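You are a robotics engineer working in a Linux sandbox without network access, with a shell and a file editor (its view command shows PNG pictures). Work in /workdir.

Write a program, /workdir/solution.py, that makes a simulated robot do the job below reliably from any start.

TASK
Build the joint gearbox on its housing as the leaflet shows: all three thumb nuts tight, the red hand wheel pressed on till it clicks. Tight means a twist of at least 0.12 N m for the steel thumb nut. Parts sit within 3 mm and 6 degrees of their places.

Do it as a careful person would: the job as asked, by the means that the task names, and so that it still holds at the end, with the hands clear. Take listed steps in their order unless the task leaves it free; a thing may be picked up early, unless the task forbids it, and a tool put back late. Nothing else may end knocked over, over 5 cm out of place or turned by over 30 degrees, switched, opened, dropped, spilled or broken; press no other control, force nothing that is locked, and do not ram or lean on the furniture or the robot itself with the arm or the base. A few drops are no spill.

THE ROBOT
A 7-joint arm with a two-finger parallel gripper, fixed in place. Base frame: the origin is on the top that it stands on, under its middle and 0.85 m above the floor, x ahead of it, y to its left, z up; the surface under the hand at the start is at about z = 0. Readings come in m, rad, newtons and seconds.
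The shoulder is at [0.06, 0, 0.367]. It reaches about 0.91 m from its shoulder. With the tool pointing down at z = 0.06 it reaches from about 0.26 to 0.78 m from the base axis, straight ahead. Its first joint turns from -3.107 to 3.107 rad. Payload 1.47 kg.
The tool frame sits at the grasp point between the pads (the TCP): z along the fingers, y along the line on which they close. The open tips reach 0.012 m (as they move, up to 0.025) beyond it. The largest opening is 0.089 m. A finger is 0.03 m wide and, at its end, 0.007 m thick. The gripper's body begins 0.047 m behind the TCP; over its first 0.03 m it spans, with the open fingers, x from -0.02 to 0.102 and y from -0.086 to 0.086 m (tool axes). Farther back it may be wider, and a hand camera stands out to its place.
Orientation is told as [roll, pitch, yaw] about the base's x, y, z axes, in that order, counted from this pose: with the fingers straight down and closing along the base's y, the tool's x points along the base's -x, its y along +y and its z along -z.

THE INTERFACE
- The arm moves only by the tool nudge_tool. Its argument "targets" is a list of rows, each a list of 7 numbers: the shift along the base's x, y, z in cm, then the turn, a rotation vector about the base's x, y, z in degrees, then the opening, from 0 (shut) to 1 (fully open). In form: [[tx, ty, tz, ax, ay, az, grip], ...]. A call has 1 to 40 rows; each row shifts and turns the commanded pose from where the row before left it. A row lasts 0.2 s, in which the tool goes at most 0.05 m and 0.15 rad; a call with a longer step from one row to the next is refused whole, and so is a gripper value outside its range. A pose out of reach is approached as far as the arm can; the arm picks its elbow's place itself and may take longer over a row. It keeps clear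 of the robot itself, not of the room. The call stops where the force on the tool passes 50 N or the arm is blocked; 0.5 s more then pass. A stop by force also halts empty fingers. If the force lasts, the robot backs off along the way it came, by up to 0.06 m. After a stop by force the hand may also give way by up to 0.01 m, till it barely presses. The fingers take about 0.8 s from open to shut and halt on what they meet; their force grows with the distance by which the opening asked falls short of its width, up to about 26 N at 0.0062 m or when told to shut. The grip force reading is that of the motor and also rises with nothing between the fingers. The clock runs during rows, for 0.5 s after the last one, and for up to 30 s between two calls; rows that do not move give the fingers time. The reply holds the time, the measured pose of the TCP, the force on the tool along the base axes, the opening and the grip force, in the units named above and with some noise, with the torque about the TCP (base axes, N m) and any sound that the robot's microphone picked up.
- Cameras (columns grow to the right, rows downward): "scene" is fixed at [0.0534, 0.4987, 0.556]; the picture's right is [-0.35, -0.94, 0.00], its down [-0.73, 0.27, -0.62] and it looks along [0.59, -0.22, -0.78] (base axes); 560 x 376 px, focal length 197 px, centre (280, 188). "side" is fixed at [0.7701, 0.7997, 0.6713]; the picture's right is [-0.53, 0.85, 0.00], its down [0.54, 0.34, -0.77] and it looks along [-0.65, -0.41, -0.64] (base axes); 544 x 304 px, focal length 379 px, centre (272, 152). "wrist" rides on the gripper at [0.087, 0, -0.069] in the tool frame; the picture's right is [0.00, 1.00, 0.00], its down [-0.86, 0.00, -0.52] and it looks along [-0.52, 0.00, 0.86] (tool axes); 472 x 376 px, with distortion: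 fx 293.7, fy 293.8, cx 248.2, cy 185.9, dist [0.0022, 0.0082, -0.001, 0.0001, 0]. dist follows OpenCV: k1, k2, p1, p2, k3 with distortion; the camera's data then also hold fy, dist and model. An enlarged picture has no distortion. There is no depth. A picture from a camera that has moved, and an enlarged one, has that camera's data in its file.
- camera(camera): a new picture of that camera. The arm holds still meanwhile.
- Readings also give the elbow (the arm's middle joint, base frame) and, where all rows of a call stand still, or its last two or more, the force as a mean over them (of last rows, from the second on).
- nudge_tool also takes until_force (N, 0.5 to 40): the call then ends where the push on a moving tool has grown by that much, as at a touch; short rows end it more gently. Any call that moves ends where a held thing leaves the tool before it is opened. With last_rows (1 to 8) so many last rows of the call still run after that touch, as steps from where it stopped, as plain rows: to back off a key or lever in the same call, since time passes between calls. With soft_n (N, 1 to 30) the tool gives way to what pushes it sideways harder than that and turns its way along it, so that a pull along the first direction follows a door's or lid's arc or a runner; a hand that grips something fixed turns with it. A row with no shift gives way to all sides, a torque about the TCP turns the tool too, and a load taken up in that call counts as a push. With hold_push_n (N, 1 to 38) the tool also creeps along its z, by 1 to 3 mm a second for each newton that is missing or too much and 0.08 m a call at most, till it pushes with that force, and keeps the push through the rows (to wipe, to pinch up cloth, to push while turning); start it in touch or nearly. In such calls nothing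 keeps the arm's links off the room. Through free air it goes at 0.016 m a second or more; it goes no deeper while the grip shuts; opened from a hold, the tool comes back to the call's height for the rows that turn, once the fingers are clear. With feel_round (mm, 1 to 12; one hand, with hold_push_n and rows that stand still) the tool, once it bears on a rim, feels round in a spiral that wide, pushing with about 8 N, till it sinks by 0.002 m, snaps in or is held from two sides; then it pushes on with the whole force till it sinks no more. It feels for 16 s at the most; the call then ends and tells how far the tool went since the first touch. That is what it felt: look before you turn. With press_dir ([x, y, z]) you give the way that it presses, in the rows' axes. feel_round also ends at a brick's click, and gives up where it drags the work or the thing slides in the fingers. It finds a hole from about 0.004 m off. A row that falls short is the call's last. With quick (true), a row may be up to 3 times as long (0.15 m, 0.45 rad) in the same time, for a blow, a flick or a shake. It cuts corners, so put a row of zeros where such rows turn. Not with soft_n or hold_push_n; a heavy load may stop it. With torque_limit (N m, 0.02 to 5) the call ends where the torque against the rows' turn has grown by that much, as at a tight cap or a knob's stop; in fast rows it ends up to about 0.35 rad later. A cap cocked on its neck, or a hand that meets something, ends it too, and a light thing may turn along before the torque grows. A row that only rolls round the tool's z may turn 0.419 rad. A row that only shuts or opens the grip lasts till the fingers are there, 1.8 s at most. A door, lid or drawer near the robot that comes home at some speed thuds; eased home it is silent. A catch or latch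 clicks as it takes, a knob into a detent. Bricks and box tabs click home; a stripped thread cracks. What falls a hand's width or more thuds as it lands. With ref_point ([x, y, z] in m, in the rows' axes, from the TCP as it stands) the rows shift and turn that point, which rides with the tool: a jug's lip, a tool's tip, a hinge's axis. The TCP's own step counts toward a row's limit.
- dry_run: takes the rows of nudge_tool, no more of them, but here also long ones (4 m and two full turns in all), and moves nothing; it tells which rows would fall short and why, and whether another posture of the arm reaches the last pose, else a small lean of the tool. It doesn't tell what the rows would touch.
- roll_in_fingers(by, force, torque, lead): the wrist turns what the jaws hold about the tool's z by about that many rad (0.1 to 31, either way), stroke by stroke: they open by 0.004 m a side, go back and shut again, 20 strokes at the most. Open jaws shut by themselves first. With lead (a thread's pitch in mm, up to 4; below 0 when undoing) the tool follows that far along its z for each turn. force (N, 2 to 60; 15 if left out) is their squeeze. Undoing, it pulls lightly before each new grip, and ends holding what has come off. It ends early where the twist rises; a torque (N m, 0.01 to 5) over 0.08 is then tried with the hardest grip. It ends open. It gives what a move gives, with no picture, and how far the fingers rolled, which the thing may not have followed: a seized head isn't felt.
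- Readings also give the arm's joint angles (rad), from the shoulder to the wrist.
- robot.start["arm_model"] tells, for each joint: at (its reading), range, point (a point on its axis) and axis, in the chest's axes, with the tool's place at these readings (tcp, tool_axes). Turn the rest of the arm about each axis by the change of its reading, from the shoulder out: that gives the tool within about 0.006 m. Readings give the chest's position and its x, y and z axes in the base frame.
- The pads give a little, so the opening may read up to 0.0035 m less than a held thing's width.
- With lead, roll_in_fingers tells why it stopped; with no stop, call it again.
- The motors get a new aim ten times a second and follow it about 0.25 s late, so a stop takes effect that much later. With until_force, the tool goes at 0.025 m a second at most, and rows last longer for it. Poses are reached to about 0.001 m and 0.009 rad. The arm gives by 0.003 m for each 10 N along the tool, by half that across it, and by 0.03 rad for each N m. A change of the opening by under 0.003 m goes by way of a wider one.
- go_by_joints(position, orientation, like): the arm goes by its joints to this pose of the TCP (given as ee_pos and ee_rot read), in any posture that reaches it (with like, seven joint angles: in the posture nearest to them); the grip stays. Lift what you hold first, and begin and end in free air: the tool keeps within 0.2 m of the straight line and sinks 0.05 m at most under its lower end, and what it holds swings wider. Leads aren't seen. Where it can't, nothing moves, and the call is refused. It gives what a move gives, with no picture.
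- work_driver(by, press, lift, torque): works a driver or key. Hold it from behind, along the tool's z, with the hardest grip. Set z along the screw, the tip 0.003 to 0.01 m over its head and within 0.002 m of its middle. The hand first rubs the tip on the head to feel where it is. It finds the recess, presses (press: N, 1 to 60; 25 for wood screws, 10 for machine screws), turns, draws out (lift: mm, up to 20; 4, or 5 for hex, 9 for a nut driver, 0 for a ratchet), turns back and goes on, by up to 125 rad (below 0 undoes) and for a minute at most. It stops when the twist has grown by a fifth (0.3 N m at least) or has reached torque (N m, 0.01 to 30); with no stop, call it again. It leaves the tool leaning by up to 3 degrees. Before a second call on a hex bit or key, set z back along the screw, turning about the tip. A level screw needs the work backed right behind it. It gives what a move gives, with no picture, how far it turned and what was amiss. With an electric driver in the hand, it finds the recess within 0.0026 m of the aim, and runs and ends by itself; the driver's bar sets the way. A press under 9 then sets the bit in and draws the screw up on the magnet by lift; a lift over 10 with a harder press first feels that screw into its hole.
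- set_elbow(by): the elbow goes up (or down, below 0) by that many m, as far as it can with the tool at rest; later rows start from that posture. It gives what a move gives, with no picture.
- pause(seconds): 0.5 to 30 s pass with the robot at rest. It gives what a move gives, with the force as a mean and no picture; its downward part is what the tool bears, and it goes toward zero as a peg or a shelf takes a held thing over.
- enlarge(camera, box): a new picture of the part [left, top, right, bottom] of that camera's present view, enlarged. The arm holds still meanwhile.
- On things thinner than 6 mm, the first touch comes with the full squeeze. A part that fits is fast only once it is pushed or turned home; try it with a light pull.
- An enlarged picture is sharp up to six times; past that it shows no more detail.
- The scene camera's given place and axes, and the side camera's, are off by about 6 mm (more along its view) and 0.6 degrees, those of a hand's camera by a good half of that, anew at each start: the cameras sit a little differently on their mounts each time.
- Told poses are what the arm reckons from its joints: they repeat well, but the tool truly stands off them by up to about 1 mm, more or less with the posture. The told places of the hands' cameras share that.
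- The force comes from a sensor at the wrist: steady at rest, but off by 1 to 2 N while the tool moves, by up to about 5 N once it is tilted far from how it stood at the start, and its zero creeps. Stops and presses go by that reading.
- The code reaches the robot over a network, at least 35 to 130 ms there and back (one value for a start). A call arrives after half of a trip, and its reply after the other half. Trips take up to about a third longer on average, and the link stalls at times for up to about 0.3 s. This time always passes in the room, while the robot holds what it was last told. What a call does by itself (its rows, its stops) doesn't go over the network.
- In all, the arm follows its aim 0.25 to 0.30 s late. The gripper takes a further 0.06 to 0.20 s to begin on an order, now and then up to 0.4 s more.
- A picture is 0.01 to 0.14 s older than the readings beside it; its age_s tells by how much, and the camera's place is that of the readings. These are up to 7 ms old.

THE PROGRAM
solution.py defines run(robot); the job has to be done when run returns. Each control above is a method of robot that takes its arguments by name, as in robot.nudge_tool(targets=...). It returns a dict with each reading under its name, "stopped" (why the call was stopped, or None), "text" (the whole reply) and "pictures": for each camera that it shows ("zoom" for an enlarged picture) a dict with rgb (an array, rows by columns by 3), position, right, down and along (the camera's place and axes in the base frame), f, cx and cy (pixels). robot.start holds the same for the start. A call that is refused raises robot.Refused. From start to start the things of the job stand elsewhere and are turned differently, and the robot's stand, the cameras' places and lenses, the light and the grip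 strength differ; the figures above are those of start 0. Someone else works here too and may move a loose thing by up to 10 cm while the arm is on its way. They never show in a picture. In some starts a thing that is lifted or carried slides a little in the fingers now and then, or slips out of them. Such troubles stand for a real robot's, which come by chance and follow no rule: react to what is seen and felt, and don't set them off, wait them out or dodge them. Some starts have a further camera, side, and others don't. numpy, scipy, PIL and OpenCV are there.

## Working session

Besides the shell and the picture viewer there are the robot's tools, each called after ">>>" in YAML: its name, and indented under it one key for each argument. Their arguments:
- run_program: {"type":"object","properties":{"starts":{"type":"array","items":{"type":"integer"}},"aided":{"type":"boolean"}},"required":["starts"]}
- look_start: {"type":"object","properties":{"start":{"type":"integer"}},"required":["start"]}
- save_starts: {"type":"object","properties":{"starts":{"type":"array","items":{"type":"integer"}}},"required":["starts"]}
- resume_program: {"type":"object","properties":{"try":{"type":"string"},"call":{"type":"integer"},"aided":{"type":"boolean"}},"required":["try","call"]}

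Start 0 reads:
clock: 0.0
ee_pos: [0.4164, 0.2321, 0.3152]
ee_rot: [0.0, -0.002, -0.002]
ft_force: [0.0, 0.0, 0.0]
torque: [0.0, 0.0, 0.0]
grip_width: 0.0888
grip_force: 0.0
joint angles: [0.569, -0.133, 0.009, 2.222, 0.0, 1.052, -2.564]
elbow: [0.0711, 0.007, 0.664]
chest position: [-0.0001, -0.0001, 0.367]
chest axes: [[1.0, -0.0002, 0.0], [0.0002, 1.0, 0.0], [0.0, 0.0, 1.0]]
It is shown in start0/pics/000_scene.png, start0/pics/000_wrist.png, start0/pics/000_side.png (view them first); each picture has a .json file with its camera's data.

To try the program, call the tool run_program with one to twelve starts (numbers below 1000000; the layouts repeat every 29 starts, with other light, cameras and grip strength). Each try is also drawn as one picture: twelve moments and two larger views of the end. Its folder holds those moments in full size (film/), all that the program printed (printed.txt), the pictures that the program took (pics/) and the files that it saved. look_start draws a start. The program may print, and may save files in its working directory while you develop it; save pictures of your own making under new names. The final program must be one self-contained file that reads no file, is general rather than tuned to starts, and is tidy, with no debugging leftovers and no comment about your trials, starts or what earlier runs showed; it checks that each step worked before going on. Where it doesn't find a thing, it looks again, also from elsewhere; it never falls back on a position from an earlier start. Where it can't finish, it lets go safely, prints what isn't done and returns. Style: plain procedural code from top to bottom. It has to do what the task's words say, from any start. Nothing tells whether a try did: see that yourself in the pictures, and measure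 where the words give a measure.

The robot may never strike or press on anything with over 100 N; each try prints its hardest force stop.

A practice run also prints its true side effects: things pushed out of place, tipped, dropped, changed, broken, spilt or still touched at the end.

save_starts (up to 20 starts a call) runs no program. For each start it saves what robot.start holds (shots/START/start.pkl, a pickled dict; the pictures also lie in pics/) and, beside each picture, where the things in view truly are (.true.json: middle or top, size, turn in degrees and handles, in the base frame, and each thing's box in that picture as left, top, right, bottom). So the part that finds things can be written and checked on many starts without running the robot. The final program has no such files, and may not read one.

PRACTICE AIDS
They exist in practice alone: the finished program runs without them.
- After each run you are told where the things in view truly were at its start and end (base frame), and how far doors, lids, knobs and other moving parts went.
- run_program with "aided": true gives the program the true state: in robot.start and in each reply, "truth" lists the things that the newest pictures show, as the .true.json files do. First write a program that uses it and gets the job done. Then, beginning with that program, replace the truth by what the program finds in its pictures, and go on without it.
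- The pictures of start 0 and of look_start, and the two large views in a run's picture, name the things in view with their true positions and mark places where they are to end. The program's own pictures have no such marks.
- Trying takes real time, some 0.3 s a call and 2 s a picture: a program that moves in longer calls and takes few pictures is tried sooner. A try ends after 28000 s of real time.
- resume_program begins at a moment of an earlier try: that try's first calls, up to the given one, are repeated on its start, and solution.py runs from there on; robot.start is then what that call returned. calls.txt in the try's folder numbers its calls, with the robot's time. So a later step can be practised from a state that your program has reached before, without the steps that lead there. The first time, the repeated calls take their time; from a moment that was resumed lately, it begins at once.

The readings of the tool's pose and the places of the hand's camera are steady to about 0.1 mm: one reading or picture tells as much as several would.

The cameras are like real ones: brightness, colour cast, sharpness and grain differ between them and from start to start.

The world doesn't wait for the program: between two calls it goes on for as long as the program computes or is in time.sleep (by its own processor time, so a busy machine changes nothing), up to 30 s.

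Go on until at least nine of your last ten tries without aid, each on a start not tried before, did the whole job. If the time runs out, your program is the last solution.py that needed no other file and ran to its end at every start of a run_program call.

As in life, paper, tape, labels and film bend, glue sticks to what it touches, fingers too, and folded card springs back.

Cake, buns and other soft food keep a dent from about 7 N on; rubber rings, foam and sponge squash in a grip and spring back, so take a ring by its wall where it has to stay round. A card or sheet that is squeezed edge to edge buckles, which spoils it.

```bash
cd /workdir; ls -laR . | head -50; for f in start0/pics/*.json; do echo $f; cat $f; echo; done; nproc; free -g
```

```text
.:
total 16
drwxr-xr-x  4 agent agent 4096 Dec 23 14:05 .
drwxr-xr-x 22 root  root  4096 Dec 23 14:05 ..
drwxr-xr-x  2 agent agent 4096 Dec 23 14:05 pics
drwxr-xr-x  3 agent agent 4096 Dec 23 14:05 start0

./pics:
total 8
drwxr-xr-x 2 agent agent 4096 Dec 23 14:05 .
drwxr-xr-x 4 agent agent 4096 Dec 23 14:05 ..

./start0:
total 12
drwxr-xr-x 3 agent agent 4096 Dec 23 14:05 .
drwxr-xr-x 4 agent agent 4096 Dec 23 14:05 ..
drwxr-xr-x 2 agent agent 4096 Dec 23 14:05 pics

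./start0/pics:
total 948
drwxr-xr-x 2 agent agent   4096 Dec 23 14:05 .
drwxr-xr-x 3 agent agent   4096 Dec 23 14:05 ..
-rw-r--r-- 1 agent agent    197 Jan  1  1970 000_scene.json
-rw-r--r-- 1 agent agent 405515 Jan  1  1970 000_scene.png
-rw-r--r-- 1 agent agent    198 Jan  1  1970 000_side.json
-rw-r--r-- 1 agent agent 292523 Jan  1  1970 000_side.png
-rw-r--r-- 1 agent agent    273 Jan  1  1970 000_wrist.json
-rw-r--r-- 1 agent agent 245243 Jan  1  1970 000_wrist.png
start0/pics/000_scene.json
{"position": [0.0534, 0.4987, 0.556], "right": [-0.3464, -0.9381, 0.0], "down": [-0.733, 0.2707, -0.6241], "along": [0.5854, -0.2162, -0.7814], "f": 196.7, "cx": 280.0, "cy": 188.0, "age_s": 0.072}
start0/pics/000_side.json
{"position": [0.7701, 0.7997, 0.6713], "right": [-0.5272, 0.8498, 0.0], "down": [0.5434, 0.3371, -0.7688], "along": [-0.6533, -0.4053, -0.6395], "f": 379.1, "cx": 272.0, "cy": 152.0, "age_s": 0.082}
start0/pics/000_wrist.json
{"position": [0.3296, 0.2318, 0.3849], "right": [0.0013, 1.0, -0.0002], "down": [0.8555, -0.001, 0.5177], "along": [0.5177, -0.0008, -0.8555], "f": 293.7, "cx": 248.2, "cy": 185.9, "fy": 293.8, "dist": [0.0022, 0.0082, -0.001, 0.0001, 0], "model": "radial", "age_s": 0.082}
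2
               total        used        free      shared  buff/cache   available
Mem:               3           0           3           0           0           3
Swap:              0           0           0
```

View /workdir/start0/pics/000_scene.png

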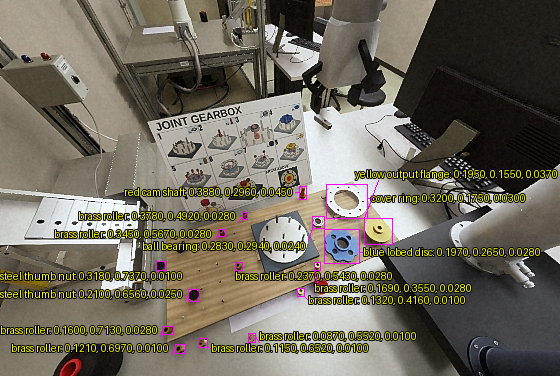

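View /workdir/start0/pics/000_wrist.png

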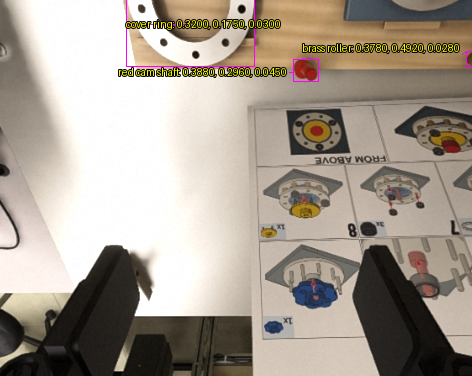

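View /workdir/start0/pics/000_side.png

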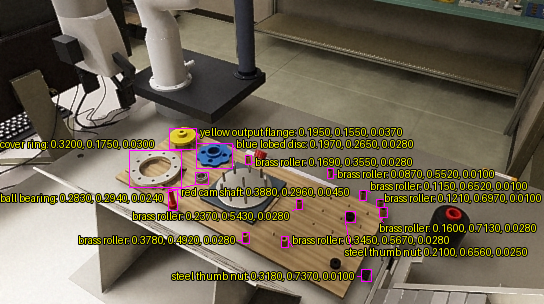

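>>> save_starts:
  starts: [0,1,2,3,4,5,6,7,8,9,10,11,12,13,14,15,16,17,18,19]

```text
shots/0: start.pkl, pics/000_scene.true.json, pics/000_wrist.true.json, pics/000_side.true.json
shots/1: start.pkl, pics/000_scene.true.json, pics/000_wrist.true.json, pics/000_side.true.json
shots/2: start.pkl, pics/000_scene.true.json, pics/000_wrist.true.json, pics/000_side.true.json
shots/3: start.pkl, pics/000_scene.true.json, pics/000_wrist.true.json, pics/000_side.true.json
shots/4: start.pkl, pics/000_scene.true.json, pics/000_wrist.true.json, pics/000_side.true.json
shots/5: start.pkl, pics/000_scene.true.json, pics/000_wrist.true.json, pics/000_side.true.json
shots/6: start.pkl, pics/000_scene.true.json, pics/000_wrist.true.json, pics/000_side.true.json
shots/7: start.pkl, pics/000_scene.true.json, pics/000_wrist.true.json, pics/000_side.true.json
shots/8: start.pkl, pics/000_scene.true.json, pics/000_wrist.true.json, pics/000_side.true.json
shots/9: start.pkl, pics/000_scene.true.json, pics/000_wrist.true.json, pics/000_side.true.json
shots/10: start.pkl, pics/000_scene.true.json, pics/000_wrist.true.json, pics/000_side.true.json
shots/11: start.pkl, pics/000_scene.true.json, pics/000_wrist.true.json, pics/000_side.true.json
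shots/12: start.pkl, pics/000_scene.true.json, pics/000_wrist.true.json, pics/000_side.true.json
shots/13: start.pkl, pics/000_scene.true.json, pics/000_wrist.true.json, pics/000_side.true.json
shots/14: start.pkl, pics/000_scene.true.json, pics/000_wrist.true.json, pics/000_side.true.json
shots/15: start.pkl, pics/000_scene.true.json, pics/000_wrist.true.json, pics/000_side.true.json
shots/16: start.pkl, pics/000_scene.true.json, pics/000_wrist.true.json, pics/000_side.true.json
shots/17: start.pkl, pics/000_scene.true.json, pics/000_wrist.true.json, pics/000_side.true.json
shots/18: start.pkl, pics/000_scene.true.json, pics/000_wrist.true.json, pics/000_side.true.json
shots/19: start.pkl, pics/000_scene.true.json, pics/000_wrist.true.json, pics/000_side.true.json
```

>>> save_starts:
  starts: [20,21,22,23,24,25,26,27,28]

```text
shots/20: start.pkl, pics/000_scene.true.json, pics/000_wrist.true.json, pics/000_side.true.json
shots/21: start.pkl, pics/000_scene.true.json, pics/000_wrist.true.json, pics/000_side.true.json
shots/22: start.pkl, pics/000_scene.true.json, pics/000_wrist.true.json, pics/000_side.true.json
shots/23: start.pkl, pics/000_scene.true.json, pics/000_wrist.true.json, pics/000_side.true.json
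shots/24: start.pkl, pics/000_scene.true.json, pics/000_wrist.true.json, pics/000_side.true.json
shots/25: start.pkl, pics/000_scene.true.json, pics/000_wrist.true.json, pics/000_side.true.json
shots/26: start.pkl, pics/000_scene.true.json, pics/000_wrist.true.json, pics/000_side.true.json
shots/27: start.pkl, pics/000_scene.true.json, pics/000_wrist.true.json, pics/000_side.true.json
shots/28: start.pkl, pics/000_scene.true.json, pics/000_wrist.true.json, pics/000_side.true.json
```

```bash
cd /workdir; ls shots/0/pics; cat shots/0/pics/000_scene.true.json; echo; python3 -c "
import pickle
s=pickle.load(open('shots/0/start.pkl','rb'))
for k,v in s.items():
    if k=='pictures':
        for c,p in v.items(): print(c,{a:(b if a!='rgb' else b.shape) for a,b in p.items()})
    else: print(k,v)
"; python3 -V; python3 -c "import cv2,scipy,numpy;print(cv2.__version__,scipy.__version__,numpy.__version__)"; pip list 2>/dev/null
```

```text
000_scene.json
000_scene.png
000_scene.true.json
000_side.json
000_side.png
000_side.true.json
000_wrist.json
000_wrist.png
000_wrist.true.json
{"time_s": 0.0, "things": [{"name": "red cam shaft", "centre": [0.388, 0.296, 0.045], "size": [0.02, 0.02, 0.053], "yaw": -44.0, "tilt": 0, "foot_top_z": [0.018, 0.071], "box": [299, 186, 306, 199]}, {"name": "ball bearing", "centre": [0.283, 0.294, 0.024], "size": [0.032, 0.031, 0.012], "yaw": 93.0, "tilt": 0, "foot_top_z": [0.018, 0.03], "box": [312, 216, 324, 228]}, {"name": "brass roller", "centre": [0.121, 0.697, 0.01], "size": [0.014, 0.013, 0.02], "yaw": -115.0, "tilt": 0, "foot_top_z": [0.0, 0.02], "box": [175, 344, 185, 353]}, {"name": "brass roller", "centre": [0.345, 0.567, 0.028], "size": [0.014, 0.013, 0.02], "yaw": -163.0, "tilt": 0, "foot_top_z": [0.018, 0.038], "box": [218, 229, 225,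 236]}, {"name": "brass roller", "centre": [0.087, 0.552, 0.01], "size": [0.014, 0.013, 0.02], "yaw": -173.0, "tilt": 0, "foot_top_z": [0.0, 0.02], "box": [248, 333, 255, 342]}, {"name": "brass roller", "centre": [0.237, 0.543, 0.028], "size": [0.014, 0.013, 0.02], "yaw": 63.0, "tilt": 0, "foot_top_z": [0.018, 0.038], "box": [235, 262, 242, 270]}, {"name": "brass roller", "centre": [0.115, 0.652, 0.01], "size": [0.014, 0.013, 0.02], "yaw": 97.0, "tilt": 0, "foot_top_z": [0.0, 0.02], "box": [198, 338, 207, 347]}, {"name": "brass roller", "centre": [0.169, 0.355, 0.028], "size": [0.014, 0.013, 0.02], "yaw": -169.0, "tilt": 0, "foot_top_z": [0.018, 0.038], "box": [314, 262, 320, 270]}, {"name": "brass roller", "centre": [0.16, 0.713, 0.028], "size": [0.014, 0.013, 0.02], "yaw": 23.0, "tilt": 0, "foot_top_z": [0.018, 0.038], "box": [162, 326, 173, 334]}, {"name": "brass roller", "centre": [0.132, 0.416, 0.01], "size": [0.014, 0.013, 0.02], "yaw": 150.0, "tilt": 0, "foot_top_z": [0.0, 0.02], "box": [297, 288, 304, 296]}, {"name": "brass roller", "centre": [0.378, 0.492, 0.028], "size": [0.014, 0.013, 0.02], "yaw": -43.0, "tilt": 0, "foot_top_z": [0.018, 0.038], "box": [242, 212, 247, 219]}, {"name": "blue lobed disc", "centre": [0.197, 0.265, 0.028], "size": [0.09, 0.09, 0.02], "yaw": -70.0, "tilt": 0, "foot_top_z": [0.018, 0.038], "box": [324, 229, 359, 263]}, {"name": "cover ring", "centre": [0.32, 0.175, 0.03], "size": [0.128, 0.128, 0.008], "yaw": -90.0, "tilt": 0, "foot_top_z": [0.026, 0.034], "box": [326, 184, 367, 218]}, {"name": "yellow output flange", "centre": [0.195, 0.155, 0.037], "size": [0.072, 0.07, 0.038], "yaw": -90.0, "tilt": 0, "foot_top_z": [0.018, 0.056], "box": [364, 218, 392, 244]}, {"name": "steel thumb nut", "centre": [0.318, 0.737, 0.01], "size": [0.022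, 0.021, 0.014], "yaw": 0.0, "tilt": 90, "foot_top_z": [-0.004, 0.025], "box": [156, 261, 165, 270]}, {"name": "steel thumb nut", "centre": [0.21, 0.656, 0.025], "size": [0.022, 0.021, 0.014], "yaw": -165.0, "tilt": 0, "foot_top_z": [0.018, 0.032], "box": [188, 289, 199, 301]}]}
stopped None
text clock: 0.0
ee_pos: [0.4164, 0.2321, 0.3152]
ee_rot: [0.0, -0.002, -0.002]
ft_force: [0.0, 0.0, 0.0]
torque: [0.0, 0.0, 0.0]
grip_width: 0.0888
grip_force: 0.0
joint angles: [0.569, -0.133, 0.009, 2.222, 0.0, 1.052, -2.564]
elbow: [0.0711, 0.007, 0.664]
chest position: [-0.0001, -0.0001, 0.367]
chest axes: [[1.0, -0.0002, 0.0], [0.0002, 1.0, 0.0], [0.0, 0.0, 1.0]]
clock 0.0
ee_pos [0.4164, 0.2321, 0.3152]
ee_rot [0.0, -0.002, -0.002]
ft_force [0.0, 0.0, 0.0]
torque [0.0, 0.0, 0.0]
grip_width 0.0888
grip_force 0.0
joint angles [0.569, -0.133, 0.009, 2.222, 0.0, 1.052, -2.564]
elbow [0.0711, 0.007, 0.664]
chest position [-0.0001, -0.0001, 0.367]
chest axes [[1.0, -0.0002, 0.0], [0.0002, 1.0, 0.0], [0.0, 0.0, 1.0]]
scene {'position': array([0.0534, 0.4987, 0.556 ]), 'right': array([-0.3464, -0.9381,  0.    ]), 'down': array([-0.733 ,  0.2707, -0.6241]), 'along': array([ 0.5854, -0.2162, -0.7814]), 'f': 196.7, 'cx': 280.0, 'cy': 188.0, 'age_s': 0.072, 'rgb': (376, 560, 3)}
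wrist {'position': array([0.3296, 0.2318, 0.3849]), 'right': array([ 1.3e-03,  1.0e+00, -2.0e-04]), 'down': array([ 0.8555, -0.001 ,  0.5177]), 'along': array([ 5.177e-01, -8.000e-04, -8.555e-01]), 'f': 293.7, 'cx': 248.2, 'cy': 185.9, 'fy': 293.8, 'dist': array([ 0.0022,  0.0082, -0.001 ,  0.0001,  0.    ]), 'model': 'radial', 'age_s': 0.082, 'rgb': (376, 472, 3)}
side {'position': array([0.7701, 0.7997, 0.6713]), 'right': array([-0.5272,  0.8498,  0.    ]), 'down': array([ 0.5434,  0.3371, -0.7688]), 'along': array([-0.6533, -0.4053, -0.6395]), 'f': 379.1, 'cx': 272.0, 'cy': 152.0, 'age_s': 0.082, 'rgb': (304, 544, 3)}
arm_model {'at': [0.5695, -0.13299, 0.00838, 2.22233, 0.0, 1.05156, -2.56302], 'range': [[-3.05433, 3.05433], [-2.02458, 2.05949], [-3.05433, 3.05433], [-0.05236, 3.15905], [-3.05433, 3.05433], [-1.65806, 3.10669], [-3.05433, 3.05433]], 'point': [[0.06, 0.0, 0.0], [0.06, 0.0, 0.0], [0.0273, -0.0209, 0.2904], [0.0709, 0.0075, 0.2974], [0.3523, 0.1908, 0.195], [0.3523, 0.1908, 0.195], [0.4161, 0.2323, 0.0981]], 'axis': [[0.0, 0.0, 1.0], [-0.5392, 0.8422, 0.0], [-0.1117, -0.0715, 0.9912], [-0.5461, 0.8377, -0.0011], [0.7279, 0.4739, -0.4955], [-0.5461, 0.8377, -0.0011], [0.0012, -0.0005, -1.0]], 'slides': [False, False, False, False, False, False, False], 'tcp': [0.4163, 0.2322, -0.0517], 'tool_axes': [[-1.0, 0.0009, -0.0012], [0.0009, 1.0, -0.0005], [0.0012, -0.0005, -1.0]]}
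Python 3.13.15
4.12.0 1.16.1 2.3.5
```

```bash
cd /workdir; cat > solution.py <<'E'
import numpy as np
def run(robot):
    r=robot.enlarge(camera="scene", box=[150,90,320,210])
    r=robot.enlarge(camera="scene", box=[155,115,245,175])
    r=robot.enlarge(camera="scene", box=[225,100,315,160])
    r=robot.enlarge(camera="scene", box=[165,150,255,210])
    r=robot.enlarge(camera="scene", box=[225,135,315,195])
    r=robot.enlarge(camera="scene", box=[245,200,335,280])
    r=robot.enlarge(camera="scene", box=[295,175,405,275])
    r=robot.enlarge(camera="side", box=[120,120,280,230])
    r=robot.enlarge(camera="side", box=[200,140,290,230])
    print(r)
E
python3 - <<'E'
import json,glob
for s in range(29):
    names={}
    for f in glob.glob(f'shots/{s}/pics/*.true.json'):
        for t in json.load(open(f))['things']:
            names[(t['name'],tuple(t['centre']))]=t
    print('---',s,len(names))
    if s<4:
        for k,t in sorted(names.items()): print({a:b for a,b in t.items() if a!='box'})
E
```

```text
--- 0 16
{'name': 'ball bearing', 'centre': [0.283, 0.294, 0.024], 'size': [0.032, 0.031, 0.012], 'yaw': 93.0, 'tilt': 0, 'foot_top_z': [0.018, 0.03]}
{'name': 'blue lobed disc', 'centre': [0.197, 0.265, 0.028], 'size': [0.09, 0.09, 0.02], 'yaw': -70.0, 'tilt': 0, 'foot_top_z': [0.018, 0.038]}
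{'name': 'brass roller', 'centre': [0.087, 0.552, 0.01], 'size': [0.014, 0.013, 0.02], 'yaw': -173.0, 'tilt': 0, 'foot_top_z': [0.0, 0.02]}
{'name': 'brass roller', 'centre': [0.115, 0.652, 0.01], 'size': [0.014, 0.013, 0.02], 'yaw': 97.0, 'tilt': 0, 'foot_top_z': [0.0, 0.02]}
{'name': 'brass roller', 'centre': [0.121, 0.697, 0.01], 'size': [0.014, 0.013, 0.02], 'yaw': -115.0, 'tilt': 0, 'foot_top_z': [0.0, 0.02]}
{'name': 'brass roller', 'centre': [0.132, 0.416, 0.01], 'size': [0.014, 0.013, 0.02], 'yaw': 150.0, 'tilt': 0, 'foot_top_z': [0.0, 0.02]}
{'name': 'brass roller', 'centre': [0.16, 0.713, 0.028], 'size': [0.014, 0.013, 0.02], 'yaw': 23.0, 'tilt': 0, 'foot_top_z': [0.018, 0.038]}
{'name': 'brass roller', 'centre': [0.169, 0.355, 0.028], 'size': [0.014, 0.013, 0.02], 'yaw': -169.0, 'tilt': 0, 'foot_top_z': [0.018, 0.038]}
{'name': 'brass roller', 'centre': [0.237, 0.543, 0.028], 'size': [0.014, 0.013, 0.02], 'yaw': 63.0, 'tilt': 0, 'foot_top_z': [0.018, 0.038]}
{'name': 'brass roller', 'centre': [0.345, 0.567, 0.028], 'size': [0.014, 0.013, 0.02], 'yaw': -163.0, 'tilt': 0, 'foot_top_z': [0.018, 0.038]}
{'name': 'brass roller', 'centre': [0.378, 0.492, 0.028], 'size': [0.014, 0.013, 0.02], 'yaw': -43.0, 'tilt': 0, 'foot_top_z': [0.018, 0.038]}
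{'name': 'cover ring', 'centre': [0.32, 0.175, 0.03], 'size': [0.128, 0.128, 0.008], 'yaw': -90.0, 'tilt': 0, 'foot_top_z': [0.026, 0.034]}
{'name': 'red cam shaft', 'centre': [0.388, 0.296, 0.045], 'size': [0.02, 0.02, 0.053], 'yaw': -44.0, 'tilt': 0, 'foot_top_z': [0.018, 0.071]}
{'name': 'steel thumb nut', 'centre': [0.21, 0.656, 0.025], 'size': [0.022, 0.021, 0.014], 'yaw': -165.0, 'tilt': 0, 'foot_top_z': [0.018, 0.032]}
{'name': 'steel thumb nut', 'centre': [0.318, 0.737, 0.01], 'size': [0.022, 0.021, 0.014], 'yaw': 0.0, 'tilt': 90, 'foot_top_z': [-0.004, 0.025]}
{'name': 'yellow output flange', 'centre': [0.195, 0.155, 0.037], 'size': [0.072, 0.07, 0.038], 'yaw': -90.0, 'tilt': 0, 'foot_top_z': [0.018, 0.056]}
--- 1 16
{'name': 'ball bearing', 'centre': [0.377, 0.25, 0.024], 'size': [0.032, 0.031, 0.012], 'yaw': -99.0, 'tilt': 0, 'foot_top_z': [0.018, 0.03]}
{'name': 'blue lobed disc', 'centre': [0.077, 0.314, 0.01], 'size': [0.09, 0.09, 0.02], 'yaw': 166.0, 'tilt': 0, 'foot_top_z': [0.0, 0.02]}
{'name': 'brass roller', 'centre': [0.13, 0.514, 0.007], 'size': [0.014, 0.013, 0.02], 'yaw': 90.0, 'tilt': 90, 'foot_top_z': [-0.002, 0.015]}
{'name': 'brass roller', 'centre': [0.144, 0.437, 0.028], 'size': [0.014, 0.013, 0.02], 'yaw': 159.0, 'tilt': 0, 'foot_top_z': [0.018, 0.038]}
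{'name': 'brass roller', 'centre': [0.155, 0.316, 0.028], 'size': [0.014, 0.013, 0.02], 'yaw': 117.0, 'tilt': 0, 'foot_top_z': [0.018, 0.038]}
{'name': 'brass roller', 'centre': [0.303, 0.601, 0.028], 'size': [0.014, 0.013, 0.02], 'yaw': -164.0, 'tilt': 0, 'foot_top_z': [0.018, 0.038]}
{'name': 'brass roller', 'centre': [0.312, 0.48, 0.028], 'size': [0.014, 0.013, 0.02], 'yaw': 117.0, 'tilt': 0, 'foot_top_z': [0.018, 0.038]}
{'name': 'brass roller', 'centre': [0.37, 0.52, 0.028], 'size': [0.014, 0.013, 0.02], 'yaw': 176.0, 'tilt': 0, 'foot_top_z': [0.018, 0.038]}
{'name': 'brass roller', 'centre': [0.398, 0.373, 0.01], 'size': [0.014, 0.013, 0.02], 'yaw': -175.0, 'tilt': 0, 'foot_top_z': [0.0, 0.02]}
{'name': 'brass roller', 'centre': [0.403, 0.422, 0.01], 'size': [0.014, 0.013, 0.02], 'yaw': -24.0, 'tilt': 0, 'foot_top_z': [0.0, 0.02]}
{'name': 'brass roller', 'centre': [0.41, 0.305, 0.01], 'size': [0.014, 0.013, 0.02], 'yaw': 85.0, 'tilt': 0, 'foot_top_z': [0.0, 0.02]}
{'name': 'cover ring', 'centre': [0.32, 0.075, 0.03], 'size': [0.128, 0.128, 0.008], 'yaw': -90.0, 'tilt': 0, 'foot_top_z': [0.026, 0.034]}
{'name': 'red cam shaft', 'centre': [0.092, 0.584, 0.027], 'size': [0.02, 0.02, 0.053], 'yaw': -40.0, 'tilt': 0, 'foot_top_z': [0.0, 0.053]}
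{'name': 'steel thumb nut', 'centre': [0.184, 0.639, 0.01], 'size': [0.022, 0.021, 0.014], 'yaw': -19.0, 'tilt': 90, 'foot_top_z': [-0.003, 0.024]}
{'name': 'steel thumb nut', 'centre': [0.359, 0.462, 0.025], 'size': [0.022, 0.021, 0.014], 'yaw': -74.0, 'tilt': 0, 'foot_top_z': [0.018, 0.032]}
{'name': 'yellow output flange', 'centre': [0.195, 0.055, 0.037], 'size': [0.072, 0.07, 0.038], 'yaw': -90.0, 'tilt': 0, 'foot_top_z': [0.018, 0.056]}
--- 2 16
{'name': 'ball bearing', 'centre': [0.38, 0.517, 0.024], 'size': [0.032, 0.031, 0.012], 'yaw': 153.0, 'tilt': 0, 'foot_top_z': [0.018, 0.03]}
{'name': 'blue lobed disc', 'centre': [0.197, 0.265, 0.028], 'size': [0.09, 0.09, 0.02], 'yaw': -70.0, 'tilt': 0, 'foot_top_z': [0.018, 0.038]}
{'name': 'brass roller', 'centre': [0.078, 0.56, 0.01], 'size': [0.014, 0.013, 0.02], 'yaw': -128.0, 'tilt': 0, 'foot_top_z': [0.0, 0.02]}
{'name': 'brass roller', 'centre': [0.097, 0.59, 0.01], 'size': [0.014, 0.013, 0.02], 'yaw': -172.0, 'tilt': 0, 'foot_top_z': [0.0, 0.02]}
{'name': 'brass roller', 'centre': [0.103, 0.38, 0.01], 'size': [0.014, 0.013, 0.02], 'yaw': 99.0, 'tilt': 0, 'foot_top_z': [0.0, 0.02]}
{'name': 'brass roller', 'centre': [0.119, 0.674, 0.01], 'size': [0.014, 0.013, 0.02], 'yaw': -153.0, 'tilt': 0, 'foot_top_z': [0.0, 0.02]}
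{'name': 'brass roller', 'centre': [0.129, 0.597, 0.01], 'size': [0.014, 0.013, 0.02], 'yaw': -25.0, 'tilt': 1, 'foot_top_z': [0.0, 0.02]}
{'name': 'brass roller', 'centre': [0.131, 0.452, 0.01], 'size': [0.014, 0.013, 0.02], 'yaw': -23.0, 'tilt': 0, 'foot_top_z': [0.0, 0.02]}
{'name': 'brass roller', 'centre': [0.163, 0.769, 0.01], 'size': [0.014, 0.013, 0.02], 'yaw': -18.0, 'tilt': 0, 'foot_top_z': [0.0, 0.02]}
{'name': 'brass roller', 'centre': [0.275, 0.522, 0.028], 'size': [0.014, 0.013, 0.02], 'yaw': -103.0, 'tilt': 0, 'foot_top_z': [0.018, 0.038]}
{'name': 'brass roller', 'centre': [0.328, 0.731, 0.01], 'size': [0.014, 0.013, 0.02], 'yaw': -69.0, 'tilt': 0, 'foot_top_z': [0.0, 0.02]}
{'name': 'cover ring', 'centre': [0.32, 0.175, 0.03], 'size': [0.128, 0.128, 0.008], 'yaw': -90.0, 'tilt': 0, 'foot_top_z': [0.026, 0.034]}
{'name': 'red cam shaft', 'centre': [0.231, 0.563, 0.045], 'size': [0.02, 0.02, 0.053], 'yaw': -149.0, 'tilt': 0, 'foot_top_z': [0.018, 0.071]}
{'name': 'steel thumb nut', 'centre': [0.311, 0.673, 0.025], 'size': [0.022, 0.021, 0.014], 'yaw': 158.0, 'tilt': 0, 'foot_top_z': [0.018, 0.032]}
{'name': 'steel thumb nut', 'centre': [0.363, 0.731, 0.007], 'size': [0.022, 0.021, 0.014], 'yaw': 25.0, 'tilt': 0, 'foot_top_z': [0.0, 0.014]}
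{'name': 'yellow output flange', 'centre': [0.195, 0.155, 0.037], 'size': [0.072, 0.07, 0.038], 'yaw': -90.0, 'tilt': 0, 'foot_top_z': [0.018, 0.056]}
--- 3 16
{'name': 'ball bearing', 'centre': [0.4, 0.381, 0.016], 'size': [0.032, 0.031, 0.012], 'yaw': 54.0, 'tilt': 49, 'foot_top_z': [-0.005, 0.037]}
{'name': 'blue lobed disc', 'centre': [0.197, 0.265, 0.028], 'size': [0.09, 0.09, 0.02], 'yaw': -70.0, 'tilt': 0, 'foot_top_z': [0.018, 0.038]}
{'name': 'brass roller', 'centre': [0.082, 0.523, 0.01], 'size': [0.014, 0.013, 0.02], 'yaw': -48.0, 'tilt': 0, 'foot_top_z': [0.0, 0.02]}
{'name': 'brass roller', 'centre': [0.092, 0.737, 0.01], 'size': [0.014, 0.013, 0.02], 'yaw': 28.0, 'tilt': 0, 'foot_top_z': [0.0, 0.02]}
{'name': 'brass roller', 'centre': [0.146, 0.501, 0.028], 'size': [0.014, 0.013, 0.02], 'yaw': -90.0, 'tilt': 0, 'foot_top_z': [0.018, 0.038]}
{'name': 'brass roller', 'centre': [0.2, 0.538, 0.028], 'size': [0.014, 0.013, 0.02], 'yaw': 98.0, 'tilt': 0, 'foot_top_z': [0.018, 0.038]}
{'name': 'brass roller', 'centre': [0.224, 0.576, 0.028], 'size': [0.014, 0.013, 0.02], 'yaw': 113.0, 'tilt': 0, 'foot_top_z': [0.018, 0.038]}
{'name': 'brass roller', 'centre': [0.262, 0.508, 0.028], 'size': [0.014, 0.013, 0.02], 'yaw': -78.0, 'tilt': 0, 'foot_top_z': [0.018, 0.038]}
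{'name': 'brass roller', 'centre': [0.357, 0.508, 0.028], 'size': [0.014, 0.013, 0.02], 'yaw': 68.0, 'tilt': 0, 'foot_top_z': [0.018, 0.038]}
{'name': 'brass roller', 'centre': [0.389, 0.662, 0.028], 'size': [0.014, 0.013, 0.02], 'yaw': -82.0, 'tilt': 0, 'foot_top_z': [0.018, 0.038]}
{'name': 'brass roller', 'centre': [0.398, 0.727, 0.01], 'size': [0.014, 0.013, 0.02], 'yaw': -79.0, 'tilt': 0, 'foot_top_z': [0.0, 0.02]}
{'name': 'cover ring', 'centre': [0.32, 0.175, 0.03], 'size': [0.128, 0.128, 0.008], 'yaw': -90.0, 'tilt': 0, 'foot_top_z': [0.026, 0.034]}
{'name': 'red cam shaft', 'centre': [0.301, 0.598, 0.045], 'size': [0.02, 0.02, 0.053], 'yaw': -32.0, 'tilt': 0, 'foot_top_z': [0.018, 0.071]}
{'name': 'steel thumb nut', 'centre': [0.124, 0.424, 0.007], 'size': [0.022, 0.021, 0.014], 'yaw': 14.0, 'tilt': 0, 'foot_top_z': [0.0, 0.014]}
{'name': 'steel thumb nut', 'centre': [0.402, 0.567, 0.007], 'size': [0.022, 0.021, 0.014], 'yaw': 156.0, 'tilt': 0, 'foot_top_z': [0.0, 0.014]}
{'name': 'yellow output flange', 'centre': [0.195, 0.155, 0.037], 'size': [0.072, 0.07, 0.038], 'yaw': -90.0, 'tilt': 0, 'foot_top_z': [0.018, 0.056]}
--- 4 16
--- 5 16
--- 6 16
--- 7 16
--- 8 16
--- 9 16
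--- 10 16
--- 11 16
--- 12 16
--- 13 16
--- 14 16
--- 15 16
--- 16 16
--- 17 16
--- 18 16
--- 19 16
--- 20 16
--- 21 16
--- 22 16
--- 23 16
--- 24 16
--- 25 16
--- 26 16
--- 27 16
--- 28 16
```

>>> run_program:
  starts: [0]
  aided: true

```text
start 0: the program ran to its end; ended at 0 s after 9 calls; force stops 0; side effects: none; picture: runs/003_start0/film.png
truly, at the start (base frame, m): red cam shaft middle [0.388, 0.296, 0.045], turned -44.0 degrees; ball bearing middle [0.283, 0.294, 0.024], turned 93.0 degrees; brass roller middle [0.121, 0.697, 0.01], turned -115.0 degrees; brass roller middle [0.345, 0.567, 0.028], turned -163.0 degrees; brass roller middle [0.087, 0.552, 0.01], turned -173.0 degrees; brass roller middle [0.237, 0.543, 0.028], turned 63.0 degrees; brass roller middle [0.115, 0.652, 0.01], turned 97.0 degrees; brass roller middle [0.169, 0.355, 0.028], turned -169.0 degrees; brass roller middle [0.16, 0.713, 0.028], turned 23.0 degrees; brass roller middle [0.132, 0.416, 0.01], turned 150.0 degrees; brass roller middle [0.378, 0.492, 0.028], turned -43.0 degrees; blue lobed disc middle [0.197, 0.265, 0.028], turned -70.0 degrees; cover ring middle [0.32, 0.175, 0.03], turned -90.0 degrees; yellow output flange middle [0.195, 0.155, 0.037], turned -90.0 degrees; steel thumb nut middle [0.318, 0.737, 0.01], turned 0.0 degrees; steel thumb nut middle [0.21, 0.656, 0.025], turned -165.0 degrees
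truly, at the end (base frame, m): red cam shaft middle [0.388, 0.296, 0.045], turned -44.0 degrees; ball bearing middle [0.283, 0.294, 0.024], turned 93.0 degrees; brass roller middle [0.121, 0.697, 0.01], turned -115.0 degrees; brass roller middle [0.345, 0.567, 0.028], turned -163.0 degrees; brass roller middle [0.087, 0.552, 0.01], turned -173.0 degrees; brass roller middle [0.237, 0.543, 0.028], turned 63.0 degrees; brass roller middle [0.115, 0.652, 0.01], turned 97.0 degrees; brass roller middle [0.169, 0.355, 0.028], turned -169.0 degrees; brass roller middle [0.16, 0.713, 0.028], turned 23.0 degrees; brass roller middle [0.132, 0.416, 0.01], turned 150.0 degrees; brass roller middle [0.378, 0.492, 0.028], turned -43.0 degrees; blue lobed disc middle [0.197, 0.265, 0.028], turned -70.0 degrees; cover ring middle [0.32, 0.175, 0.03], turned -90.0 degrees; yellow output flange middle [0.195, 0.155, 0.037], turned -90.0 degrees; steel thumb nut middle [0.318, 0.737, 0.01], turned 0.0 degrees; steel thumb nut middle [0.21, 0.656, 0.025], turned -165.0 degrees
t': 0, 'foot_top_z': [0.018, 0.038]}, {'name': 'brass roller', 'centre': [0.16, 0.713, 0.028], 'size': [0.014, 0.013, 0.02], 'yaw': 23.0, 'tilt': 0, 'foot_top_z': [0.018, 0.038]}, {'name': 'brass roller', 'centre': [0.132, 0.416, 0.01], 'size': [0.014, 0.013, 0.02], 'yaw': 150.0, 'tilt': 0, 'foot_top_z': [0.0, 0.02]}, {'name': 'brass roller', 'centre': [0.378, 0.492, 0.028], 'size': [0.014, 0.013, 0.02], 'yaw': -43.0, 'tilt': 0, 'foot_top_z': [0.018, 0.038]}, {'name': 'blue lobed disc', 'centre': [0.197, 0.265, 0.028], 'size': [0.09, 0.09, 0.02], 'yaw': -70.0, 'tilt': 0, 'foot_top_z': [0.018, 0.038]}, {'name': 'cover ring', 'centre': [0.32, 0.175, 0.03], 'size': [0.128, 0.128, 0.008], 'yaw': -90.0, 'tilt': 0, 'foot_top_z':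 [0.026, 0.034]}, {'name': 'yellow output flange', 'centre': [0.195, 0.155, 0.037], 'size': [0.072, 0.07, 0.038], 'yaw': -90.0, 'tilt': 0, 'foot_top_z': [0.018, 0.056]}, {'name': 'steel thumb nut', 'centre': [0.318, 0.737, 0.01], 'size': [0.022, 0.021, 0.014], 'yaw': 0.0, 'tilt': 90, 'foot_top_z': [-0.004, 0.025]}, {'name': 'steel thumb nut', 'centre': [0.21, 0.656, 0.025], 'size': [0.022, 0.021, 0.014], 'yaw': -165.0, 'tilt': 0, 'foot_top_z': [0.018, 0.032]}], 'pictures': {'zoom': {'position': array([0.7701, 0.7997, 0.6713]), 'right': array([-0.5272,  0.8498,  0.    ]), 'down': array([ 0.5434,  0.3371, -0.7688]), 'along': array([-0.6533, -0.4053, -0.6395]), 'f': 1280.5, 'cx': 363.2, 'cy': 40.5, 'age_s': 0.081, 'rgb': array([[[191, 160, 117],
        [183, 153, 111],
        [178, 148, 107],
        ...,
        [106,  97,  82],
        [104,  96,  82],
        [105,  99,  84]],

       [[197, 169, 126],
        [192, 163, 121],
        [187, 156, 114],
        ...,
        [107,  98,  83],
        [104,  95,  82],
        [104,  96,  83]],

       [[199, 173, 129],
        [195, 168, 125],
        [190, 162, 121],
        ...,
        [103,  94,  82],
        [100,  93,  80],
        [102,  93,  81]],

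       ...,

       [[131, 120, 114],
        [106, 100,  94],
        [102,  97,  91],
        ...,
        [134, 104,  71],
        [133, 105,  72],
        [130, 104,  69]],

       [[ 71,  61,  53],
        [ 91,  83,  77],
        [113, 106, 100],
        ...,
        [133, 105,  71],
        [132, 105,  72],
        [130, 104,  70]],

       [[201, 192, 182],
        [177, 166, 159],
        [ 89,  79,  73],
        ...,
        [132, 105,  71],
        [132, 107,  72],
        [134, 106,  74]]], shape=(304, 544, 3), dtype=uint8)}}}
```

```bash
cd /workdir; ls -R runs/003_start0 | head -60; cat runs/003_start0/calls.txt; cat > mont.py <<'E'
import sys,cv2,numpy as np
# mont.py out cols scale files...
out=sys.argv[1]; cols=int(sys.argv[2]); sc=float(sys.argv[3]); fs=sys.argv[4:]
ims=[cv2.imread(f) for f in fs]
ims=[cv2.resize(i,None,fx=sc,fy=sc,interpolation=cv2.INTER_CUBIC if sc>1 else cv2.INTER_AREA) for i in ims]
h=max(i.shape[0] for i in ims); w=max(i.shape[1] for i in ims)
rows=(len(ims)+cols-1)//cols
M=np.zeros((rows*h,cols*w,3),np.uint8)
for k,i in enumerate(ims):
    r,c=divmod(k,cols); M[r*h:r*h+i.shape[0],c*w:c*w+i.shape[1]]=i
    p=fs[k].split('/'); t=(p[-3][:14]+' ' if len(p)>2 else '')+p[-1][:-4]
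    cv2.putText(M,t,(c*w+3,r*h+12),0,0.4,(0,0,0),3);cv2.putText(M,t,(c*w+3,r*h+12),0,0.4,(0,255,255),1)
cv2.imwrite(out,M)
E
python3 mont.py /tmp/m.png 3 1 runs/003_start0/pics/*zoom.png
```

```text
runs/003_start0:
calls.txt
film
film.png
pics
printed.txt
solution.py

runs/003_start0/film:
00_0s.png
01_0s.png
02_0s.png
03_0s.png
04_0s.png
05_0s.png
06_0s.png
07_0s.png
08_0s.png
09_0s.png
10_0s.png
11_0s.png

runs/003_start0/pics:
000_scene.json
000_scene.png
000_side.json
000_side.png
000_wrist.json
000_wrist.png
001_zoom.json
001_zoom.png
002_zoom.json
002_zoom.png
003_zoom.json
003_zoom.png
004_zoom.json
004_zoom.png
005_zoom.json
005_zoom.png
006_zoom.json
006_zoom.png
007_zoom.json
007_zoom.png
008_zoom.json
008_zoom.png
009_zoom.json
009_zoom.png
1 0.0 s enlarge
2 0.1 s enlarge
3 0.1 s enlarge
4 0.2 s enlarge
5 0.2 s enlarge
6 0.3 s enlarge
7 0.3 s enlarge
8 0.3 s enlarge
9 0.4 s enlarge
```

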